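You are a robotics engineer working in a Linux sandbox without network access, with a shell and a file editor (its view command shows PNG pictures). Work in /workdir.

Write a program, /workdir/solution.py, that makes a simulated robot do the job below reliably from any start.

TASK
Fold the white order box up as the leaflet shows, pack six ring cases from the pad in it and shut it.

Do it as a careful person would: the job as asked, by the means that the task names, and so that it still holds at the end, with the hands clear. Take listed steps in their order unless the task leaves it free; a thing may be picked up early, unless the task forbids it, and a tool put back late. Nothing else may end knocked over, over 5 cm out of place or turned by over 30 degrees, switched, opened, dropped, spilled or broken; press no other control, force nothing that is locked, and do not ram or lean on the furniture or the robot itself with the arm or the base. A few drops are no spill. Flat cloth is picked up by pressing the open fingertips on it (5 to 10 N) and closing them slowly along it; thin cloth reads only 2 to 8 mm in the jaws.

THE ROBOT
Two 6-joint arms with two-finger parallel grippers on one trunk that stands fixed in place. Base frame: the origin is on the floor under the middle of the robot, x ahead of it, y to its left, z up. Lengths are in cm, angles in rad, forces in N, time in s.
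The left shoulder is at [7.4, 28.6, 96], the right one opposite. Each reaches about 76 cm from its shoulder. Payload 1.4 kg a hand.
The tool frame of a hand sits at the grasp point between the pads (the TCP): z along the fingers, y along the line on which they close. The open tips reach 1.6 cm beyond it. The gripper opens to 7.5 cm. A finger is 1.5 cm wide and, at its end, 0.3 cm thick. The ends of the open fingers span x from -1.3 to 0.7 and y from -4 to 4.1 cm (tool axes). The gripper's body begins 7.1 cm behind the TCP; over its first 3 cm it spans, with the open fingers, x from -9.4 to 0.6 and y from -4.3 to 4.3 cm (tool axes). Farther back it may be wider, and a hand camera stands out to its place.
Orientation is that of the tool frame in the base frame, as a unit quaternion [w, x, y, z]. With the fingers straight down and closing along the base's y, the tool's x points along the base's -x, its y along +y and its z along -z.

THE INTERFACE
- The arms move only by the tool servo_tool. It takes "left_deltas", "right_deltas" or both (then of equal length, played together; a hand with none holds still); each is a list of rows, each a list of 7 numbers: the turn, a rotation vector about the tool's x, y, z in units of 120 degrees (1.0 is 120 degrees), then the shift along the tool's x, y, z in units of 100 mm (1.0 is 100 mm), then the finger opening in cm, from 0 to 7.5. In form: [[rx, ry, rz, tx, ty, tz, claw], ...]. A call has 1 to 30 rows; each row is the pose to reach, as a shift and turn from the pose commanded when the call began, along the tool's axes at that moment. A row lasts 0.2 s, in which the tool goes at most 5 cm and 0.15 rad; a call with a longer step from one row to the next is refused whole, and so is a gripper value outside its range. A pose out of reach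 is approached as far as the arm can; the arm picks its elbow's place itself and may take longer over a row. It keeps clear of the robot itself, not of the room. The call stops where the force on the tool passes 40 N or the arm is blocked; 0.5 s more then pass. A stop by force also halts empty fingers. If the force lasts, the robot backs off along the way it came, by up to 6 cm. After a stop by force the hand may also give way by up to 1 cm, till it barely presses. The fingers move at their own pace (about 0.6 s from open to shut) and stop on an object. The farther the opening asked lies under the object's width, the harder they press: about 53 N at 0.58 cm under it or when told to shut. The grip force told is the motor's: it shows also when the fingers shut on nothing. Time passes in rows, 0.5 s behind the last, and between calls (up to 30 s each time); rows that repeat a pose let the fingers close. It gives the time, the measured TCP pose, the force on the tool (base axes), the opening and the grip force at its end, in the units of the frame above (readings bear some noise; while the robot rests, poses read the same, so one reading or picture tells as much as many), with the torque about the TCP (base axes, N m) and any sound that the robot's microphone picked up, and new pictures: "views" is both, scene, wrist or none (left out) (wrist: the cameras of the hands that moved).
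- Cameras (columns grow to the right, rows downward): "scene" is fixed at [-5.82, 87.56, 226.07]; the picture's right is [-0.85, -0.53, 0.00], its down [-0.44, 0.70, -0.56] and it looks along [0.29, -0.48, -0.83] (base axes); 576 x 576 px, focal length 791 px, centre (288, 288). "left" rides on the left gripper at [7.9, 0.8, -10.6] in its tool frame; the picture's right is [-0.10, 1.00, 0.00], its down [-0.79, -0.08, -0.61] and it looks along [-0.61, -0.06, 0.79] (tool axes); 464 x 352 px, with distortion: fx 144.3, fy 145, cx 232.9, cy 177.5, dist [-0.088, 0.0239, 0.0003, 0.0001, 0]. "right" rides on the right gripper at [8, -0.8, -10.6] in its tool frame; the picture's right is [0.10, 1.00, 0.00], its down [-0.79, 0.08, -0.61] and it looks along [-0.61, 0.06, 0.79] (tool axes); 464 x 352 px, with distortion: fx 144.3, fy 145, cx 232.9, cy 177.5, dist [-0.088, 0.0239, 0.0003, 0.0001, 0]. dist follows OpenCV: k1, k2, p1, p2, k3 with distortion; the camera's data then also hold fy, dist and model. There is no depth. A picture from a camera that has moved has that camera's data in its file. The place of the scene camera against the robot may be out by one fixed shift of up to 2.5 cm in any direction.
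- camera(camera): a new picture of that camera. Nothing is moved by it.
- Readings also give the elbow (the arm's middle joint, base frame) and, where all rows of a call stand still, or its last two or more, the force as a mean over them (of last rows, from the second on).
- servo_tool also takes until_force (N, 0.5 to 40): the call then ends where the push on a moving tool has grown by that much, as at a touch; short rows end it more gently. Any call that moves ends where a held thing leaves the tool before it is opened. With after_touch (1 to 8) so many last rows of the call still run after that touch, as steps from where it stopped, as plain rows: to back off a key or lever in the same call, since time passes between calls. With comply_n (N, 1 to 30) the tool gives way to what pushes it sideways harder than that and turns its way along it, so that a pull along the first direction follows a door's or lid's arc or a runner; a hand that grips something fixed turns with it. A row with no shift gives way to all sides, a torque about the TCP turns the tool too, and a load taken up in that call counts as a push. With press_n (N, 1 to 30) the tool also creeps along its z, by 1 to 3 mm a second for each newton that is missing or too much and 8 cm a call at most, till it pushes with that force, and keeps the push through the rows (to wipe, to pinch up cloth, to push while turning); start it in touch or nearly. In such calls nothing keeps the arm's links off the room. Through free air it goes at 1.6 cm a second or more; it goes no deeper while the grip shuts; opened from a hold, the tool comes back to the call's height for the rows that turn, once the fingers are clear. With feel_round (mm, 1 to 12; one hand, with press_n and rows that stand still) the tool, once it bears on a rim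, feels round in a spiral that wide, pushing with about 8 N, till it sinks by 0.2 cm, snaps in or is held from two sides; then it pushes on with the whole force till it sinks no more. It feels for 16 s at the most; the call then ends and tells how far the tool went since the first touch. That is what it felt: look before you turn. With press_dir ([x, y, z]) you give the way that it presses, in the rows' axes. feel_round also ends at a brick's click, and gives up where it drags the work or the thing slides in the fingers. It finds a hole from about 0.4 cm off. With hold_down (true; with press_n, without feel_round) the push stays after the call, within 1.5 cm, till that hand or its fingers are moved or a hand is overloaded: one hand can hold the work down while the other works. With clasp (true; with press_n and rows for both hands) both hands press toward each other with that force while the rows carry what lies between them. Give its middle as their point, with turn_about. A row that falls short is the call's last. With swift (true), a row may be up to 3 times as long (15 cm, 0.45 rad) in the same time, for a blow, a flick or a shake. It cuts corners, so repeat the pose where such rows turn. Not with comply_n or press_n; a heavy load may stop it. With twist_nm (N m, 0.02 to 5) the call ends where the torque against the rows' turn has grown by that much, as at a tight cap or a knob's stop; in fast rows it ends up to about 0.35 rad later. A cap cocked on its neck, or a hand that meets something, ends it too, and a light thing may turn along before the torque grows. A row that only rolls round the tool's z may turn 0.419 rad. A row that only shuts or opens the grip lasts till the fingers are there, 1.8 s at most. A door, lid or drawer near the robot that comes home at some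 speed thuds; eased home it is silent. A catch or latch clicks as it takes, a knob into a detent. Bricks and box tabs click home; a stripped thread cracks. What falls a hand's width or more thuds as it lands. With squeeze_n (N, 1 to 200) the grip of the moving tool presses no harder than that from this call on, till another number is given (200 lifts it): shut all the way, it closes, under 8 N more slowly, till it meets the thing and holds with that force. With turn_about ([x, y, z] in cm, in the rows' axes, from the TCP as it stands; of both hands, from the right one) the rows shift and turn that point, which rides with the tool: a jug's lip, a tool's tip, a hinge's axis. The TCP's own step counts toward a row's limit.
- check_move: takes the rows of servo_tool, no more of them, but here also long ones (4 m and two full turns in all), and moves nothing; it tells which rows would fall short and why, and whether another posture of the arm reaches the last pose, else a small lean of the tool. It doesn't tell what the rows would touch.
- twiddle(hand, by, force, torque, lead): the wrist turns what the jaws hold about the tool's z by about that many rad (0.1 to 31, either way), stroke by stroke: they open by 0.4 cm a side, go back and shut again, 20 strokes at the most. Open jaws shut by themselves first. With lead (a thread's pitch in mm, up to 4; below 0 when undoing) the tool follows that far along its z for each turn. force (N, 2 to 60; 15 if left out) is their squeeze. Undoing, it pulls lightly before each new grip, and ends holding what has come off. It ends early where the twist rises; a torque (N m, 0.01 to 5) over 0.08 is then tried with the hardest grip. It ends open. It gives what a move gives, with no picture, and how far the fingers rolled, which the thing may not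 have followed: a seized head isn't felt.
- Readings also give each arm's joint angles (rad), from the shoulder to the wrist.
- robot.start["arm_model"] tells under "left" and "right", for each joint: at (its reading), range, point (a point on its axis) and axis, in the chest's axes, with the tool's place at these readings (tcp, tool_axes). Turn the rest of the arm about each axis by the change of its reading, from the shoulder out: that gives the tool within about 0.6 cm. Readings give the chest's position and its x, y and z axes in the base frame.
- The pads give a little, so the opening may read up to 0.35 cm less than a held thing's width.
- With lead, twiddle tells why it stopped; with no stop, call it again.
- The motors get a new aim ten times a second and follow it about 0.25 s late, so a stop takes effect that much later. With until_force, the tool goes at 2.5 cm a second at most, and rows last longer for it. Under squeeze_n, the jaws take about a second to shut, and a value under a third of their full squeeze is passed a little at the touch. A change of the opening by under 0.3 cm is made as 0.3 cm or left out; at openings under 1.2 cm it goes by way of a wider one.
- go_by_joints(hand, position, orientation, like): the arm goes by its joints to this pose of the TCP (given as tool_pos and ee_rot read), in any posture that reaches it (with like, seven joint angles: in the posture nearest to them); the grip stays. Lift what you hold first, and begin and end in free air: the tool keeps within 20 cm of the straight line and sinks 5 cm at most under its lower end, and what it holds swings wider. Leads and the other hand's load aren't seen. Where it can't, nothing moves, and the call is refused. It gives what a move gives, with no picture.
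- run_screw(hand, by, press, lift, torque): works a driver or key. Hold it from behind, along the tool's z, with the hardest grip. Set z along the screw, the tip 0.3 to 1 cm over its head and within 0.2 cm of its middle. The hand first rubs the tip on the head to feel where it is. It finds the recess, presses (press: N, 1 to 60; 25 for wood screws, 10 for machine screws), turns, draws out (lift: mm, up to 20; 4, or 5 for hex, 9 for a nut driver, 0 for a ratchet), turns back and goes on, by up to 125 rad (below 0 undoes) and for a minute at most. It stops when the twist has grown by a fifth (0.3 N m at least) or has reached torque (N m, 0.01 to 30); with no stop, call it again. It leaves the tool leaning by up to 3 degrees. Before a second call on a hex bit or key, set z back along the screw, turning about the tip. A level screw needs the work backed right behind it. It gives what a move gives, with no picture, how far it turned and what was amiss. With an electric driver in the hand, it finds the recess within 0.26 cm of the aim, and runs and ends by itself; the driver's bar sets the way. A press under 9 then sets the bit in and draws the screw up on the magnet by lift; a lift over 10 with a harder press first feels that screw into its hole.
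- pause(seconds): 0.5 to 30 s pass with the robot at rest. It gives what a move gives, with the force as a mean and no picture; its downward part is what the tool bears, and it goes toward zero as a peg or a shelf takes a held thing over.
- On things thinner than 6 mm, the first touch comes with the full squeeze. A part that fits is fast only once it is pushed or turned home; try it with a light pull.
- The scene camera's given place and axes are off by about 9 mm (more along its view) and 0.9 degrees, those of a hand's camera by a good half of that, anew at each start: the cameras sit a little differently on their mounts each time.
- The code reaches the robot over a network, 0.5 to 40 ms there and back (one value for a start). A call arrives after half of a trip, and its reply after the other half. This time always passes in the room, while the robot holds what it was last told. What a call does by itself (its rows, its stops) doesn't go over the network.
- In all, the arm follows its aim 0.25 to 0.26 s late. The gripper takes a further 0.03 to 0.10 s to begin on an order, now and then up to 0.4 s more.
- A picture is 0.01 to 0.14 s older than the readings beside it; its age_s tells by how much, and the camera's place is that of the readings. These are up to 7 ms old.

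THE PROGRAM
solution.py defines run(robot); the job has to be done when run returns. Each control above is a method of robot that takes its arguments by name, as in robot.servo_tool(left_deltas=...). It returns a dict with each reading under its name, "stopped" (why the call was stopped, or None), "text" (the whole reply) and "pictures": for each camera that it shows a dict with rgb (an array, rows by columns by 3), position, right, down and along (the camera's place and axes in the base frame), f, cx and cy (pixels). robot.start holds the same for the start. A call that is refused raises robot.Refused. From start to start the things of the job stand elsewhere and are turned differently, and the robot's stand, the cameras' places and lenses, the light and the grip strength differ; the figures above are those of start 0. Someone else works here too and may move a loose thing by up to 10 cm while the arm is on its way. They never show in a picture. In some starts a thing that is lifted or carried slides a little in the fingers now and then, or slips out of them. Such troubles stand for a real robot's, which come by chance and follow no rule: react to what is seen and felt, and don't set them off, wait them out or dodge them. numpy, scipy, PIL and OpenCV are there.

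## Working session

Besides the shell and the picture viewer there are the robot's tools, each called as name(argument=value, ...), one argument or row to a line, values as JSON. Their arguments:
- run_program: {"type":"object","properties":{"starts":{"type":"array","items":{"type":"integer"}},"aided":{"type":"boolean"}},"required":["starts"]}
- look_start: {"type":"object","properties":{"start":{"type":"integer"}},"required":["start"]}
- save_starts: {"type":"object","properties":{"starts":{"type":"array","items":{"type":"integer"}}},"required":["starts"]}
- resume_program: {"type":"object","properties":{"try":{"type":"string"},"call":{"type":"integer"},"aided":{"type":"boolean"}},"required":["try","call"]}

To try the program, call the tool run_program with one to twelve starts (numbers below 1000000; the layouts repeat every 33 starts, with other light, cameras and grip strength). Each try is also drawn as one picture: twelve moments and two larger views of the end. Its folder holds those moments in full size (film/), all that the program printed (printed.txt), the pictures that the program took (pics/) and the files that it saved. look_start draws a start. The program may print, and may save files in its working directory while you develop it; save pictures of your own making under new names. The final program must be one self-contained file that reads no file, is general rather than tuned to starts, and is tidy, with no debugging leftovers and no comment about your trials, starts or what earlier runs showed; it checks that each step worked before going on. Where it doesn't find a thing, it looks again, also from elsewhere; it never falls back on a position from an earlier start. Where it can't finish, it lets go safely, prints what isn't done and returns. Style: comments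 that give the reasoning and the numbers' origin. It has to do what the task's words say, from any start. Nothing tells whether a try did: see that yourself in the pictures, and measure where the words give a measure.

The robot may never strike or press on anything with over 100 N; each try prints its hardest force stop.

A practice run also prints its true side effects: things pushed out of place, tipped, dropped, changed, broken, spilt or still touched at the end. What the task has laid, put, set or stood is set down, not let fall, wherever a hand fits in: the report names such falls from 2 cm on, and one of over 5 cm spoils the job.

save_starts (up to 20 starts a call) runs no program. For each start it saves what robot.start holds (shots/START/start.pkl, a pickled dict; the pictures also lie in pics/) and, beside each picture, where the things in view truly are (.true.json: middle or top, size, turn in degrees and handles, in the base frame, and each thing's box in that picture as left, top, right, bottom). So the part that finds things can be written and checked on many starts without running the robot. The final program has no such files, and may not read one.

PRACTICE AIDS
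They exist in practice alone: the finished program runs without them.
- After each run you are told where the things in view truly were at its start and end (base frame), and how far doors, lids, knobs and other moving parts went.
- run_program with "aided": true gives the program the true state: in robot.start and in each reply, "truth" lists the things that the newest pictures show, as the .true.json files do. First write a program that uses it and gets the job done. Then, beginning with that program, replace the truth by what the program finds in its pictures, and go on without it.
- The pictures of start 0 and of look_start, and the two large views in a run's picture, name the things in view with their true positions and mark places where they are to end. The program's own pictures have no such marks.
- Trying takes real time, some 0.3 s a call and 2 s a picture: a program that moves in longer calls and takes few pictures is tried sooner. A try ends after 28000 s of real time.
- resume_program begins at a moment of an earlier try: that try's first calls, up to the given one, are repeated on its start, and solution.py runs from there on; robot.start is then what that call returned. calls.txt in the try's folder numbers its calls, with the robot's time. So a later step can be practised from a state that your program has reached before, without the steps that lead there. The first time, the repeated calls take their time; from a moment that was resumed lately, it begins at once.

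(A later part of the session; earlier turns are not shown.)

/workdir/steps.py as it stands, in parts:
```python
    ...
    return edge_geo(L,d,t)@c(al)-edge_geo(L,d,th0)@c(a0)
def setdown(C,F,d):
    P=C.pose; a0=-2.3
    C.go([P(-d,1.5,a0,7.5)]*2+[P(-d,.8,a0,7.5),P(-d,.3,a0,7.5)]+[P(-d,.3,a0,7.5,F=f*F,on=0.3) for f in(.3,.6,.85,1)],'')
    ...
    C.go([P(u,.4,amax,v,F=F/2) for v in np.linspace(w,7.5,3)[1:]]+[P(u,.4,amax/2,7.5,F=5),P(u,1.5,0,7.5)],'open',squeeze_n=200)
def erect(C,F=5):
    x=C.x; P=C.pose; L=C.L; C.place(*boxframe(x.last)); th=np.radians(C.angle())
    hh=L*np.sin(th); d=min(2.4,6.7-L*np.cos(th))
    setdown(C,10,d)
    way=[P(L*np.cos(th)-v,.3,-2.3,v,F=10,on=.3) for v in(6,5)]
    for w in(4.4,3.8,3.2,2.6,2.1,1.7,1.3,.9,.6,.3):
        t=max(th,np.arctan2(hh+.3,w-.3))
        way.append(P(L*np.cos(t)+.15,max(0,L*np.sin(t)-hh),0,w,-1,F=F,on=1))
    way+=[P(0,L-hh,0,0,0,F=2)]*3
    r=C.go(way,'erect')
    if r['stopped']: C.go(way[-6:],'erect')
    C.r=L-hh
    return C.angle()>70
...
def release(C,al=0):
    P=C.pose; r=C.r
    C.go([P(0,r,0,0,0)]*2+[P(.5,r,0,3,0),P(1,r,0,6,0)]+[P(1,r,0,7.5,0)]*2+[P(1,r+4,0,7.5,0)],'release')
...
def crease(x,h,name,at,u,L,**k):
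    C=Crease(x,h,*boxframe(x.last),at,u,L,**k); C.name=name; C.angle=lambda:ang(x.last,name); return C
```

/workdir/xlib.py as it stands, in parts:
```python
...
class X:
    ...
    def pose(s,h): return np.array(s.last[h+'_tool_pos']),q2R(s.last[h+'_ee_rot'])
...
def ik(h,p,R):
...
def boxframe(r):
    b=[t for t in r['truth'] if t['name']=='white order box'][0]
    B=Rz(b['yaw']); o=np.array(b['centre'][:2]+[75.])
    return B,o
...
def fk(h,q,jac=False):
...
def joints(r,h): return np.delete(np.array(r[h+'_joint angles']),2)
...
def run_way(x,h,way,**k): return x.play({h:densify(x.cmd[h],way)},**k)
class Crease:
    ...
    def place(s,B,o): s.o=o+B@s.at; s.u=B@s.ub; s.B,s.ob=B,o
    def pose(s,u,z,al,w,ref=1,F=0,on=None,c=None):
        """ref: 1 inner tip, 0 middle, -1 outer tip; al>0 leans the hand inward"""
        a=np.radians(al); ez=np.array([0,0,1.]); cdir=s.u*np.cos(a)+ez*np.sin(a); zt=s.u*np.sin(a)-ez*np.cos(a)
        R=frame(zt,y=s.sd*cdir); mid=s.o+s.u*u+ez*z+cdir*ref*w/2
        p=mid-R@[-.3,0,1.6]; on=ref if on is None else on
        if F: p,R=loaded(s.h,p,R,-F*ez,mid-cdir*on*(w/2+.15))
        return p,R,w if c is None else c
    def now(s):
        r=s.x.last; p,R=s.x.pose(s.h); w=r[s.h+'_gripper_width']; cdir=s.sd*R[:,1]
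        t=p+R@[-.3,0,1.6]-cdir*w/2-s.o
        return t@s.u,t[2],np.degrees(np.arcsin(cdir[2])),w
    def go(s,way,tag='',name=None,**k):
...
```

run_program(
  starts=[7],
  aided=true,
)

```text
start 7: the program ran to its end; ended at 71 s after 25 calls; force stops 0; side effects: none; picture: runs/022_start7/film.png
truly, at the start (base frame, cm): white order box middle [41.9, 16.0, 75.1], turned -8.0 degrees; ring case middle [40.6, -24.7, 76.9], turned 99.0 degrees; white order box inside top [41.9, 16.2, 75.3], turned -8.0 degrees; ring case middle [48.9, -23.0, 76.9], turned 107.0 degrees; ring case middle [57.2, -21.2, 76.9], turned 105.0 degrees; ring case middle [55.5, -13.4, 76.9], turned 98.0 degrees; ring case middle [38.9, -16.9, 76.9], turned 106.0 degrees; ring case middle [47.2, -15.1, 76.9], turned 103.0 degrees; white order box left front ear middle [27.9, 7.2, 75.1], turned to -0.0 degrees (shut 90.0, open 0.0); white order box left side middle [29.4, 17.8, 75.1], turned to 0.0 degrees (shut 90.0, open 0.0); white order box front wall middle [40.4, 5.5, 75.1], turned to -0.0 degrees (shut 90.0, open 0.0); white order box wall top middle [40.0, 2.7, 75.1], turned to 0.0 degrees (shut 90.0, open 0.0); white order box inner wall middle [39.6, 0.0, 75.1], turned to 0.0 degrees (shut 90.0, open 0.0); white order box left back ear middle [30.9, 28.3, 75.1], turned to 0.0 degrees (shut 90.0, open 0.0); white order box back wall middle [43.4, 26.5, 75.1], turned to -0.0 degrees (shut 90.0, open 0.0); white order box right front ear middle [52.8, 3.6, 75.1], turned to -0.0 degrees (shut 90.0, open 0.0)
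truly, at the end (base frame, cm): white order box middle [40.7, 15.8, 75.1], turned -9.0 degrees; ring case middle [40.6, -24.7, 76.9], turned 99.0 degrees; white order box inside top [40.8, 16.0, 75.3], turned -9.0 degrees; ring case middle [48.9, -23.0, 76.9], turned 107.0 degrees; ring case middle [57.2, -21.2, 76.9], turned 105.0 degrees; ring case middle [55.5, -13.4, 76.9], turned 98.0 degrees; ring case middle [38.9, -16.9, 76.9], turned 106.0 degrees; ring case middle [47.2, -15.1, 76.9], turned 103.0 degrees; white order box left side middle [28.3, 17.7, 75.4], turned to 5.3 degrees (shut 90.0, open 0.0); white order box left back ear middle [29.9, 28.1, 75.4], turned to 0.0 degrees (shut 90.0, open 0.0); white order box left front ear middle [26.7, 7.1, 75.4], turned to -0.0 degrees (shut 90.0, open 0.0); white order box back wall middle [42.3, 26.3, 75.2], turned to 0.0 degrees (shut 90.0, open 0.0); white order box front wall middle [39.1, 5.3, 75.2], turned to 0.0 degrees (shut 90.0, open 0.0); white order box wall top middle [38.7, 2.5, 75.2], turned to 0.0 degrees (shut 90.0, open 0.0); white order box left lid wing middle [32.5, 38.3, 75.2], turned to 0.0 degrees (shut 90.0, open 0.0); white order box inner wall middle [38.3, -0.2, 75.2], turned to 0.0 degrees (shut 90.0, open 0.0)
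truly, parts that move: white order box left front ear turns from 90 (shut) to 0 (open) degrees: -0 at the start, -0 to -0 on the way, -0 at the end; white order box left side turns from 90 (shut) to 0 (open) degrees: 0 at the start, 0 to 23.3 on the way, 5.3 at the end; white order box front wall turns from 90 (shut) to 0 (open) degrees: -0 at the start, -0 to 0.1 on the way, 0 at the end; white order box wall top turns from 90 (shut) to 0 (open) degrees: 0 at the start, 0 to 0 on the way, 0 at the end; white order box inner wall turns from 90 (shut) to 0 (open) degrees: 0 at the start, 0 to 0 on the way, 0 at the end; white order box left back ear turns from 90 (shut) to 0 (open) degrees: 0 at the start, 0 to 0 on the way, 0 at the end; white order box back wall turns from 90 (shut) to 0 (open) degrees: -0 at the start, -0 to 0.1 on the way, 0 at the end; white order box right front ear turns from 90 (shut) to 0 (open) degrees: -0 at the start, -0 to -0 on the way, -0 at the end
close (-4, 18, 12) t 11.6 u -1.35 z 0.26 al -4.8 w 6.22 Fz 15.9 g 12.4 ang 0.1 moved [-0.1  0. ]
  pivot t 12.8 u -1.35 z 0.11 al 7.6 w 6.10 Fz 15.8 g 7.7 ang 15.9 moved [-0.1  0. ]
close (-6, 18, 12) t 22.4 u -1.13 z 0.28 al -6.5 w 5.99 Fz 16.3 g 12.4 ang 0.2 moved [-0.1  0. ]
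  pivot t 23.8 u -1.20 z 0.14 al 7.0 w 5.91 Fz 14.7 g 8.8 ang 17.4 moved [-0.1  0. ]
close (-8, 18, 12) t 33.5 u -1.04 z 0.31 al -8.2 w 5.91 Fz 13.3 g 7.4 ang 1.2 moved [-0.2  0. ]
  pivot t 34.8 u -1.17 z 0.11 al 7.2 w 5.80 Fz 15.4 g 10.0 ang 20.5 moved [-0.2  0. ]
close (-6, 18, 18) t 44.6 u -1.19 z 0.28 al -6.9 w 6.02 Fz 17.4 g 14.8 ang 3.3 moved [-0.1 -0.1]
  pivot t 46.0 u -1.04 z 0.11 al 7.6 w 5.60 Fz 17.4 g 12.5 ang 21.6 moved [-0.1 -0.1]
close (-6, 12, 8) t 55.8 u -1.17 z 0.37 al -6.3 w 5.96 Fz 10.5 g 8.6 ang 4.3 moved [-0.2  0. ]
  pivot t 57.8 u -0.48 z 0.21 al 7.6 w 4.09 Fz 9.4 g 0.0 ang 6.2 moved [-0.3 -0.1]
close (-6, 18, 12) t 67.4 u -0.98 z 0.29 al -6.5 w 5.80 Fz 15.1 g 12.2 ang 6.2 moved [-0.1  0. ]
  pivot t 69.5 u -1.04 z 0.10 al 7.4 w 5.71 Fz 15.6 g 7.5 ang 23.3 moved [-0.1  0. ]
```

```bash
cd /workdir
python3 - <<'EOF'
s=open('steps.py').read()
a=s.index('def setdown'); b=s.index('def erect')
s=s[:a]+'''def setdown(C,F,d,a0=-6):
    P=C.pose; um=3.75-d
    C.go([P(um,1.5,a0,7.5,0)]*2+[P(um,.8,a0,7.5,0),P(um,.2,a0,7.5,0)]+[P(um,.15,a0,7.5,0,F=f*F) for f in(.35,.7,1)],'')
def lift(C,F=18,amax=28,sq=12,trace=False):
    x=C.x; P=C.pose; h=C.h; L=C.L
    C.place(*boxframe(x.last)); th=np.radians(C.angle())
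    d=min(2.6,6.8-L*np.cos(th)); a0=-6
    setdown(C,F,d)
    C.go([P(3.75-d,.15,a0,7.5,0,F=F,c=0)]*4,'close',squeeze_n=sq)
    u,z,al,w0=C.now()
    A=list(np.arange(1,amax,7))+[amax]
    if trace:
        for a in A: C.go([P(u,.3+.3*np.sin(np.radians(a)),a,w0-a/60,F=F,c=0)],'pivot')
    else: C.go([P(u,.3+.3*np.sin(np.radians(a)),a,w0-a/60,F=F,c=0) for a in A+[amax]*3],'pivot')
    u,_,_,w=C.now()
    C.go([P(u,.4,amax,w+1,F=F/2),P(u,.4,amax-7,7.5,F=F/2),P(u,.4,amax/2,7.5,F=5),P(u,1.5,0,7.5)],'open',squeeze_n=200)
'''+s[b:]
open('steps.py','w').write(s)
EOF
cat > exp8.py <<'EOF'
def run(robot):
    x=X(robot); h='left'
    for name,at,u,L,am,tr_ in(('left side',(-10.15,0),(-1,0),4.93,28,1),('left lid wing',(-9.76,22),(-1,0),4.14,22,0),('lid flap',(0,28.35),(0,1),4.0,36,1)):
        C=crease(x,h,name,at,u,L); print(C.sd)
        C.go([C.pose(-1.8,10,0,7.5)],'above',views='both')
        for i in range(2):
            lift(C,amax=am,trace=tr_)
            if erect(C): break
            C.go([C.pose(2,4,0,7.5,0)]*2,'fail')
        release(C)
        C.go([C.pose(-1.8,10,0,7.5)],'')
EOF
cat xlib.py steps.py exp8.py > solution.py
```

```text
(no output)
```

run_program(
  starts=[7],
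  aided=true,
)

```text
start 7: the program ran to its end; ended at 116 s after 68 calls; force stops 0; side effects: none; picture: runs/023_start7/film.png
truly, at the start (base frame, cm): white order box middle [41.9, 16.0, 75.1], turned -8.0 degrees; ring case middle [40.6, -24.7, 76.9], turned 99.0 degrees; white order box inside top [41.9, 16.2, 75.3], turned -8.0 degrees; ring case middle [48.9, -23.0, 76.9], turned 107.0 degrees; ring case middle [57.2, -21.2, 76.9], turned 105.0 degrees; ring case middle [55.5, -13.4, 76.9], turned 98.0 degrees; ring case middle [38.9, -16.9, 76.9], turned 106.0 degrees; ring case middle [47.2, -15.1, 76.9], turned 103.0 degrees; white order box left front ear middle [27.9, 7.2, 75.1], turned to -0.0 degrees (shut 90.0, open 0.0); white order box left side middle [29.4, 17.8, 75.1], turned to 0.0 degrees (shut 90.0, open 0.0); white order box front wall middle [40.4, 5.5, 75.1], turned to -0.0 degrees (shut 90.0, open 0.0); white order box wall top middle [40.0, 2.7, 75.1], turned to 0.0 degrees (shut 90.0, open 0.0); white order box inner wall middle [39.6, 0.0, 75.1], turned to 0.0 degrees (shut 90.0, open 0.0); white order box left back ear middle [30.9, 28.3, 75.1], turned to 0.0 degrees (shut 90.0, open 0.0); white order box back wall middle [43.4, 26.5, 75.1], turned to -0.0 degrees (shut 90.0, open 0.0); white order box right front ear middle [52.8, 3.6, 75.1], turned to -0.0 degrees (shut 90.0, open 0.0)
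truly, at the end (base frame, cm): white order box middle [42.8, 12.5, 75.2], turned -3.0 degrees; ring case middle [40.6, -24.7, 76.9], turned 99.0 degrees; white order box inside top [42.8, 12.6, 75.3], turned -3.0 degrees; ring case middle [48.9, -23.0, 76.9], turned 107.0 degrees; ring case middle [57.2, -21.2, 76.9], turned 105.0 degrees; ring case middle [55.5, -13.4, 76.9], turned 98.0 degrees; ring case middle [38.9, -16.9, 76.9], turned 106.0 degrees; ring case middle [47.2, -15.1, 76.9], turned 103.0 degrees; white order box lid flap middle [44.1, 42.5, 76.1], turned to 29.4 degrees (shut 90.0, open 0.0); white order box lid middle [43.7, 33.2, 75.1], turned to 0.0 degrees (shut 90.0, open 0.0); white order box left lid wing middle [32.2, 34.0, 75.2], turned to 0.3 degrees (shut 90.0, open 0.0); white order box right lid wing middle [55.3, 33.0, 75.2], turned to 0.6 degrees (shut 90.0, open 0.0); perforated flask middle [55.5, 62.0, 82.5], turned -90.0 degrees; white order box back wall middle [43.3, 23.1, 75.2], turned to -0.0 degrees (shut 90.0, open 0.0); white order box left back ear middle [31.3, 23.6, 76.8], turned to 0.0 degrees (shut 90.0, open 0.0); white order box right back ear middle [55.8, 22.5, 75.2], turned to 0.2 degrees (shut 90.0, open 0.0)
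truly, parts that move: white order box left front ear turns from 90 (shut) to 0 (open) degrees: -0 at the start, -0 to -0 on the way, -0 at the end; white order box left side turns from 90 (shut) to 0 (open) degrees: 0 at the start, 0 to 85.9 on the way, 42.1 at the end; white order box front wall turns from 90 (shut) to 0 (open) degrees: -0 at the start, -0 to 0.3 on the way, 0.2 at the end; white order box wall top turns from 90 (shut) to 0 (open) degrees: 0 at the start, 0 to 0 on the way, 0 at the end; white order box inner wall turns from 90 (shut) to 0 (open) degrees: 0 at the start, 0 to 0 on the way, 0 at the end; white order box left back ear turns from 90 (shut) to 0 (open) degrees: 0 at the start, 0 to 0 on the way, 0 at the end; white order box back wall turns from 90 (shut) to 0 (open) degrees: -0 at the start, -0.1 to 0.1 on the way, -0 at the end; white order box right front ear turns from 90 (shut) to 0 (open) degrees: -0 at the start, -0 to -0 on the way, -0 at the end
 None ['left hand out of reach, approached as far as the arm can: row 1 (row 1: joint 6 at its end (1 is at the shoulder); short by 1.1 cm and 0.14 rad)']
fail t 62.8 u 6.70 z 9.70 al -0.5 w 7.48 Fz 0.2 g 0.0 ang 0.0 moved [0. 0.]
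WARNING margin left -1.066340535337587
STOP None ['left hand out of reach, approached as far as the arm can: row 1 (row 1: joint 6 at its end (1 is at the shoulder); short by 1.1 cm and 0.14 rad)']
release t 64.0 u 4.37 z 9.65 al -0.5 w 0.00 Fz -0.3 g 39.9 ang 0.0 moved [0. 0.]
WARNING margin left -1.066005115320678
STOP None ['left hand out of reach, approached as far as the arm can: row 1 (row 1: joint 6 at its end (1 is at the shoulder); short by 1.1 cm and 0.14 rad)']
1
above t 69.4 u -1.92 z 10.16 al 0.4 w 7.50 Fz -0.8 g 0.1 ang 0.0 moved [0. 0.]
close t 77.7 u 0.56 z -0.13 al -2.6 w 3.89 Fz 17.1 g 8.7 ang 0.0 moved [0.  0.1]
pivot t 78.4 u 0.69 z -0.10 al 1.0 w 3.86 Fz 18.1 g 7.9 ang 3.1 moved [0.  0.1]
pivot t 79.1 u 0.54 z -0.02 al 7.0 w 3.86 Fz 16.1 g 7.3 ang 9.3 moved [0.  0.1]
pivot t 80.8 u 0.57 z 0.04 al 13.5 w 1.99 Fz 17.1 g 0.0 ang 0.4 moved [0.  0.2]
pivot t 81.5 u 0.52 z 0.16 al 19.6 w 0.98 Fz 17.3 g 0.1 ang 0.4 moved [0.1 0.3]
pivot t 82.2 u 0.32 z 0.14 al 25.7 w 0.00 Fz 16.1 g 39.3 ang 0.4 moved [0.1 0.5]
pivot t 82.9 u 0.24 z 0.18 al 32.1 w 0.00 Fz 15.4 g 39.1 ang 0.4 moved [0.1 0.5]
open t 84.7 u 0.17 z 1.75 al 0.5 w 7.50 Fz -0.3 g 0.1 ang 0.4 moved [0.1 0.5]
erect t 90.2 u 1.27 z 3.40 al -0.2 w 0.00 Fz -0.4 g 40.3 ang -0.2 moved [ 0.2 -1.3]
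fail t 91.1 u -0.58 z 4.36 al 0.2 w 7.45 Fz 0.3 g 0.0 ang -0.2 moved [ 0.2 -1.3]
close t 99.7 u 0.56 z -0.12 al -2.6 w 3.78 Fz 16.8 g 10.6 ang 0.1 moved [0.  0.2]
pivot t 100.4 u 0.73 z -0.07 al 0.9 w 3.78 Fz 18.2 g 10.7 ang 3.0 moved [0.  0.2]
pivot t 101.2 u 0.56 z 0.03 al 7.4 w 3.78 Fz 17.9 g 10.5 ang 9.8 moved [0.  0.2]
pivot t 102.0 u 0.41 z 0.08 al 13.8 w 3.78 Fz 15.2 g 10.9 ang 16.5 moved [0.  0.2]
pivot t 102.7 u 0.27 z 0.14 al 20.8 w 3.78 Fz 17.4 g 9.7 ang 23.7 moved [0.  0.2]
pivot t 103.4 u 0.16 z 0.15 al 27.2 w 3.78 Fz 18.8 g 10.2 ang 30.3 moved [0.  0.2]
pivot t 104.2 u 0.03 z 0.18 al 34.2 w 3.78 Fz 19.6 g 9.9 ang 37.4 moved [0.  0.2]
open t 106.2 u 0.02 z 1.70 al 0.6 w 7.48 Fz 0.7 g 0.0 ang 12.8 moved [0.  0.1]
erect t 111.6 u 1.61 z 2.80 al -0.2 w 0.67 Fz 1.7 g 16.5 ang 63.1 moved [ 1.2 -2. ]
fail t 113.1 u 0.37 z 4.18 al 0.2 w 7.50 Fz 0.1 g 0.0 ang 29.4 moved [ 1.2 -2.5]
release t 115.0 u -0.52 z 6.89 al 0.0 w 7.50 Fz -0.7 g 0.0 ang 29.4 moved [ 1.2 -2.5]
```

```bash
cd /workdir && head -22 runs/023_start7/printed.txt | cut -c1-150
```

```text
-1
above t 3.0 u -1.84 z 10.08 al 0.2 w 7.50 Fz 0.2 g 0.1 ang 0.0 moved [0. 0.]
close t 11.4 u -1.45 z 0.29 al -6.3 w 6.33 Fz 15.5 g 12.2 ang 0.0 moved [-0.1  0. ]
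pivot t 12.2 u -1.40 z 0.17 al 0.7 w 6.30 Fz 15.5 g 10.0 ang 8.8 moved [-0.1  0. ]
pivot t 12.9 u -1.49 z 0.09 al 7.2 w 6.24 Fz 16.3 g 7.9 ang 17.2 moved [-0.1  0. ]
pivot t 14.1 u -1.59 z 0.04 al 13.5 w 4.45 Fz 14.0 g 0.1 ang 2.0 moved [-0.4 -0.1]
pivot t 15.7 u -1.51 z -0.04 al 19.3 w 1.82 Fz 12.6 g 0.1 ang 2.0 moved [-0.9 -0.2]
pivot t 16.6 u -1.44 z -0.13 al 24.3 w 0.00 Fz 11.4 g 0.0 ang 2.0 moved [-1.2 -0.3]
open t 18.3 u -1.51 z 1.42 al 0.3 w 7.50 Fz -1.1 g 0.1 ang 2.0 moved [-1.2 -0.2]
erect t 23.7 u -0.01 z 4.48 al 0.6 w 0.00 Fz 0.2 g 39.5 ang 0.8 moved [-0.3 -0.1]
fail t 24.6 u -2.07 z 3.95 al 0.4 w 7.45 Fz -1.3 g 0.2 ang 0.8 moved [-0.3 -0.1]
close t 32.7 u -1.49 z 0.33 al -6.5 w 6.30 Fz 15.4 g 12.4 ang 0.9 moved [-0.1 -0.1]
pivot t 33.4 u -1.42 z 0.18 al 0.7 w 6.27 Fz 14.7 g 10.8 ang 9.9 moved [-0.1 -0.1]
pivot t 34.1 u -1.51 z 0.13 al 7.2 w 6.22 Fz 15.0 g 8.7 ang 17.7 moved [-0.1 -0.1]
pivot t 35.4 u -1.63 z 0.04 al 13.9 w 4.79 Fz 11.0 g 0.0 ang 3.7 moved [-0.3 -0.1]
pivot t 36.7 u -1.49 z -0.04 al 19.5 w 2.69 Fz 13.1 g 0.0 ang 3.7 moved [-0.6 -0.2]
pivot t 37.6 u -1.49 z -0.09 al 24.5 w 1.37 Fz 11.9 g 0.0 ang 3.7 moved [-0.9 -0.2]
open t 39.1 u -1.59 z 1.48 al 0.6 w 7.45 Fz -0.1 g 0.1 ang 3.7 moved [-1.  -0.2]
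erect t 44.5 u 0.07 z 4.54 al -0.7 w 0.22 Fz 0.3 g 51.8 ang 85.9 moved [0.4 0.3]
release t 46.7 u -0.91 z 8.42 al 0.2 w 7.48 Fz -1.3 g 0.1 ang 42.1 moved [1.9 0.2]
1
WARNING margin left -1.0041519599725652
```

```bash
cd /workdir
cat >> xlib.py <<'EOF'
def travel(x,h,p,R,c=None,**k):
    q0=ik(h,*x.cmd[h]); q1=ik(h,p,R); c=x.claw[h] if c is None else c
    if q0 is None: q0=joints(x.last,h)
    n=int(np.ceil(max(abs(q1-q0)@[.5,.5,.4,.2,.1,0]/.045,(abs(q1-q0)[[0,4,5]].sum()+abs((q1-q0)[1:4].sum()))/.14,1)))
    return run_way(x,h,[(*fk(h,q0+(q1-q0)*i/n),c) for i in range(1,n+1)],**k)
EOF
python3 - <<'EOF'
s=open('steps.py').read()
a=s.index('def lift'); b=s.index('def erect')
s=s[:a]+'''def lift(C,F=18,amax=28,dd=.1,trace=False):
    x=C.x; P=C.pose; h=C.h; L=C.L
    C.place(*boxframe(x.last)); th=np.radians(C.angle())
    w=L*np.cos(th)+dd; um=L*np.cos(th)-w/2; a0=-5
    C.go([P(um,1.5,a0,7.5,0)]*2+[P(um,.8,a0,7.5,0),P(um,.2,a0,7.5,0)]+[P(um,.15,a0,7.5,0,F=f*F) for f in(.35,.7,1)]+[P(um,.15,a0,w,0,F=F)]*2,'close')
    u,z,al,w0=C.now()
    A=list(np.arange(1,amax,7))+[amax]
    if trace:
        for a in A: C.go([P(u,.3+.3*np.sin(np.radians(a)),a,w,F=F)],'pivot')
    else: C.go([P(u,.3+.3*np.sin(np.radians(a)),a,w,F=F) for a in A+[amax]*4],'pivot')
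    u,_,_,w=C.now()
    C.go([P(u,.4,amax,w+1,F=F/2),P(u,.4,amax-7,7.5,F=F/2),P(u,.4,amax/2,7.5,F=5),P(u,1.5,0,7.5)],'open')
'''+s[b:]
s=s.replace("way+=[P(0,L-hh,0,0,0,F=2)]*3","way+=[P(0,L-hh+.6,0,0,0)]*3+[P(0,L-hh,0,0,0)]")
open('steps.py','w').write(s)
EOF
cat > exp8.py <<'EOF'
def run(robot):
    x=X(robot); h='left'
    for name,at,u,L,am,tr_ in(('left side',(-10.15,0),(-1,0),4.93,28,1),('left lid wing',(-9.76,22),(-1,0),4.14,28,0),('lid flap',(0,28.35),(0,1),4.0,36,0)):
        C=crease(x,h,name,at,u,L); print(C.sd)
        travel(x,h,*C.pose(-1.8,10,0,7.5),views='both')
        for i in range(2):
            lift(C,amax=am,trace=tr_)
            if erect(C): break
            C.go([C.pose(2,4,0,7.5,0)]*2,'fail')
        release(C)
        C.go([C.pose(-1.8,10,0,7.5)],'')
EOF
cat xlib.py steps.py exp8.py > solution.py
```

```text
(no output)
```

run_program(
  starts=[7],
  aided=true,
)

```text
start 7: the program ran to its end; ended at 74 s after 35 calls; force stops 0; side effects: none; picture: runs/024_start7/film.png
truly, at the start (base frame, cm): white order box middle [41.9, 16.0, 75.1], turned -8.0 degrees; ring case middle [40.6, -24.7, 76.9], turned 99.0 degrees; white order box inside top [41.9, 16.2, 75.3], turned -8.0 degrees; ring case middle [48.9, -23.0, 76.9], turned 107.0 degrees; ring case middle [57.2, -21.2, 76.9], turned 105.0 degrees; ring case middle [55.5, -13.4, 76.9], turned 98.0 degrees; ring case middle [38.9, -16.9, 76.9], turned 106.0 degrees; ring case middle [47.2, -15.1, 76.9], turned 103.0 degrees; white order box left front ear middle [27.9, 7.2, 75.1], turned to -0.0 degrees (shut 90.0, open 0.0); white order box left side middle [29.4, 17.8, 75.1], turned to 0.0 degrees (shut 90.0, open 0.0); white order box front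 wall middle [40.4, 5.5, 75.1], turned to -0.0 degrees (shut 90.0, open 0.0); white order box wall top middle [40.0, 2.7, 75.1], turned to 0.0 degrees (shut 90.0, open 0.0); white order box inner wall middle [39.6, 0.0, 75.1], turned to 0.0 degrees (shut 90.0, open 0.0); white order box left back ear middle [30.9, 28.3, 75.1], turned to 0.0 degrees (shut 90.0, open 0.0); white order box back wall middle [43.4, 26.5, 75.1], turned to -0.0 degrees (shut 90.0, open 0.0); white order box right front ear middle [52.8, 3.6, 75.1], turned to -0.0 degrees (shut 90.0, open 0.0)
truly, at the end (base frame, cm): white order box middle [45.5, 15.2, 75.2], turned -3.0 degrees; ring case middle [40.6, -24.7, 76.9], turned 99.0 degrees; white order box inside top [45.5, 15.4, 75.3], turned -3.0 degrees; ring case middle [48.9, -23.0, 76.9], turned 107.0 degrees; ring case middle [57.2, -21.2, 76.9], turned 105.0 degrees; ring case middle [55.5, -13.4, 76.9], turned 98.0 degrees; ring case middle [38.9, -16.9, 76.9], turned 106.0 degrees; ring case middle [47.2, -15.1, 76.9], turned 103.0 degrees; white order box lid flap middle [47.3, 45.6, 75.2], turned to -0.0 degrees (shut 90.0, open 0.0); white order box lid middle [46.7, 35.9, 75.2], turned to 0.0 degrees (shut 90.0, open 0.0); white order box left lid wing middle [35.7, 36.9, 76.5], turned to 44.9 degrees (shut 90.0, open 0.0); perforated flask middle [55.5, 62.0, 82.5], turned -90.0 degrees; white order box right lid wing middle [58.3, 35.6, 75.2], turned to 0.8 degrees (shut 90.0, open 0.0); white order box back wall middle [46.1, 25.9, 75.2], turned to -0.0 degrees (shut 90.0, open 0.0); white order box left back ear middle [34.2, 26.5, 76.8], turned to 0.9 degrees (shut 90.0, open 0.0); white order box right back ear middle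 [58.7, 25.0, 75.2], turned to 0.2 degrees (shut 90.0, open 0.0)
truly, parts that move: white order box left front ear turns from 90 (shut) to 0 (open) degrees: -0 at the start, -0 to 0.3 on the way, 0.2 at the end; white order box left side turns from 90 (shut) to 0 (open) degrees: 0 at the start, 0 to 83.8 on the way, 42 at the end; white order box front wall turns from 90 (shut) to 0 (open) degrees: -0 at the start, -0 to 0.3 on the way, 0.2 at the end; white order box wall top turns from 90 (shut) to 0 (open) degrees: 0 at the start, 0 to 0 on the way, -0 at the end; white order box inner wall turns from 90 (shut) to 0 (open) degrees: 0 at the start, 0 to 0 on the way, -0 at the end; white order box left back ear turns from 90 (shut) to 0 (open) degrees: 0 at the start, 0 to 1.4 on the way, 0.9 at the end; white order box back wall turns from 90 (shut) to 0 (open) degrees: -0 at the start, -0.3 to 0.4 on the way, -0 at the end; white order box right front ear turns from 90 (shut) to 0 (open) degrees: -0 at the start, -0 to -0 on the way, -0 at the end
-1
close t 6.0 u -0.37 z 0.30 al -5.6 w 5.21 Fz 14.8 g 10.1 ang 0.6 moved [0.1 0. ]
pivot t 6.8 u -0.34 z 0.16 al 1.2 w 5.18 Fz 16.6 g 8.2 ang 6.7 moved [0.1 0. ]
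pivot t 7.6 u -0.47 z 0.09 al 7.7 w 5.15 Fz 16.5 g 6.9 ang 14.0 moved [0.1 0. ]
pivot t 8.3 u -0.52 z -0.00 al 14.3 w 5.10 Fz 16.0 g 5.0 ang 21.6 moved [0.1 0. ]
pivot t 9.0 u -0.57 z -0.07 al 20.9 w 5.07 Fz 14.9 g 3.6 ang 29.0 moved [0.1 0. ]
pivot t 9.8 u -0.55 z -0.16 al 27.1 w 5.04 Fz 16.1 g 1.1 ang 35.4 moved [0.1 0. ]
open t 11.3 u -0.72 z 1.37 al 0.3 w 7.50 Fz -1.0 g 0.0 ang 11.5 moved [0.1 0. ]
erect t 17.1 u -0.03 z 4.24 al -1.1 w 0.34 Fz 1.5 g 11.9 ang 83.8 moved [0.6 0.1]
release t 19.0 u -0.56 z 7.62 al 0.2 w 7.48 Fz -1.5 g 0.0 ang 42.5 moved [2.1 0.1]
1
close t 27.6 u -0.26 z 0.10 al -3.9 w 4.54 Fz 17.0 g 13.6 ang 0.8 moved [-0.2  0.1]
pivot t 29.9 u -0.45 z -0.09 al 26.9 w 4.34 Fz 16.4 g 4.1 ang 36.6 moved [-0.2  0.1]
open t 31.4 u -0.34 z 1.33 al 0.7 w 7.45 Fz -0.8 g 0.0 ang 13.6 moved [-0.2  0.1]
erect t 37.1 u 0.10 z 3.46 al -0.5 w 0.22 Fz 0.4 g 52.0 ang 89.1 moved [1.  0.2]
release t 39.0 u -1.15 z 6.82 al 0.2 w 7.50 Fz 0.1 g 0.0 ang 45.1 moved [1.5 0.1]
1
close t 47.2 u 0.75 z -0.13 al -2.5 w 4.12 Fz 18.1 g 2.7 ang 0.0 moved [0.1 0.4]
pivot t 49.7 u 0.38 z 0.17 al 34.2 w 3.98 Fz 18.3 g 0.1 ang 0.1 moved [0.1 0.4]
open t 51.5 u 0.36 z 1.45 al 0.2 w 7.48 Fz 0.7 g 0.1 ang 0.2 moved [0.1 0.3]
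erect t 57.1 u 0.94 z 3.96 al 0.0 w 0.00 Fz -1.2 g 36.6 ang -0.1 moved [ 0.  -0.9]
fail t 58.1 u -0.99 z 4.08 al 0.2 w 7.48 Fz -0.3 g 0.1 ang -0.1 moved [ 0.  -0.9]
close t 60.6 u 0.30 z -0.13 al -2.7 w 4.20 Fz 16.0 g 2.2 ang 0.4 moved [0.  0.5]
pivot t 63.1 u -0.17 z 0.14 al 34.1 w 4.06 Fz 18.5 g 0.1 ang 1.4 moved [0.  0.5]
open t 65.0 u -0.05 z 1.71 al 0.5 w 7.50 Fz 0.1 g 0.1 ang 1.4 moved [0.  0.4]
erect t 70.7 u 1.00 z 4.11 al -0.2 w 0.00 Fz -0.3 g 40.0 ang -0.0 moved [ 0.  -0.9]
fail t 71.6 u -0.98 z 4.22 al -0.1 w 7.50 Fz -0.5 g 0.1 ang -0.0 moved [ 0.  -0.9]
release t 73.8 u -2.12 z 7.28 al -0.4 w 7.50 Fz -0.3 g 0.1 ang -0.0 moved [ 0.  -0.9]
```

```bash
cd /workdir && head -14 runs/024_start7/printed.txt | cut -c1-150
```

```text
-1
close t 6.0 u -0.37 z 0.30 al -5.6 w 5.21 Fz 14.8 g 10.1 ang 0.6 moved [0.1 0. ]
pivot t 6.8 u -0.34 z 0.16 al 1.2 w 5.18 Fz 16.6 g 8.2 ang 6.7 moved [0.1 0. ]
pivot t 7.6 u -0.47 z 0.09 al 7.7 w 5.15 Fz 16.5 g 6.9 ang 14.0 moved [0.1 0. ]
pivot t 8.3 u -0.52 z -0.00 al 14.3 w 5.10 Fz 16.0 g 5.0 ang 21.6 moved [0.1 0. ]
pivot t 9.0 u -0.57 z -0.07 al 20.9 w 5.07 Fz 14.9 g 3.6 ang 29.0 moved [0.1 0. ]
pivot t 9.8 u -0.55 z -0.16 al 27.1 w 5.04 Fz 16.1 g 1.1 ang 35.4 moved [0.1 0. ]
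open t 11.3 u -0.72 z 1.37 al 0.3 w 7.50 Fz -1.0 g 0.0 ang 11.5 moved [0.1 0. ]
erect t 17.1 u -0.03 z 4.24 al -1.1 w 0.34 Fz 1.5 g 11.9 ang 83.8 moved [0.6 0.1]
release t 19.0 u -0.56 z 7.62 al 0.2 w 7.48 Fz -1.5 g 0.0 ang 42.5 moved [2.1 0.1]
1
close t 27.6 u -0.26 z 0.10 al -3.9 w 4.54 Fz 17.0 g 13.6 ang 0.8 moved [-0.2  0.1]
pivot t 29.9 u -0.45 z -0.09 al 26.9 w 4.34 Fz 16.4 g 4.1 ang 36.6 moved [-0.2  0.1]
open t 31.4 u -0.34 z 1.33 al 0.7 w 7.45 Fz -0.8 g 0.0 ang 13.6 moved [-0.2  0.1]
```

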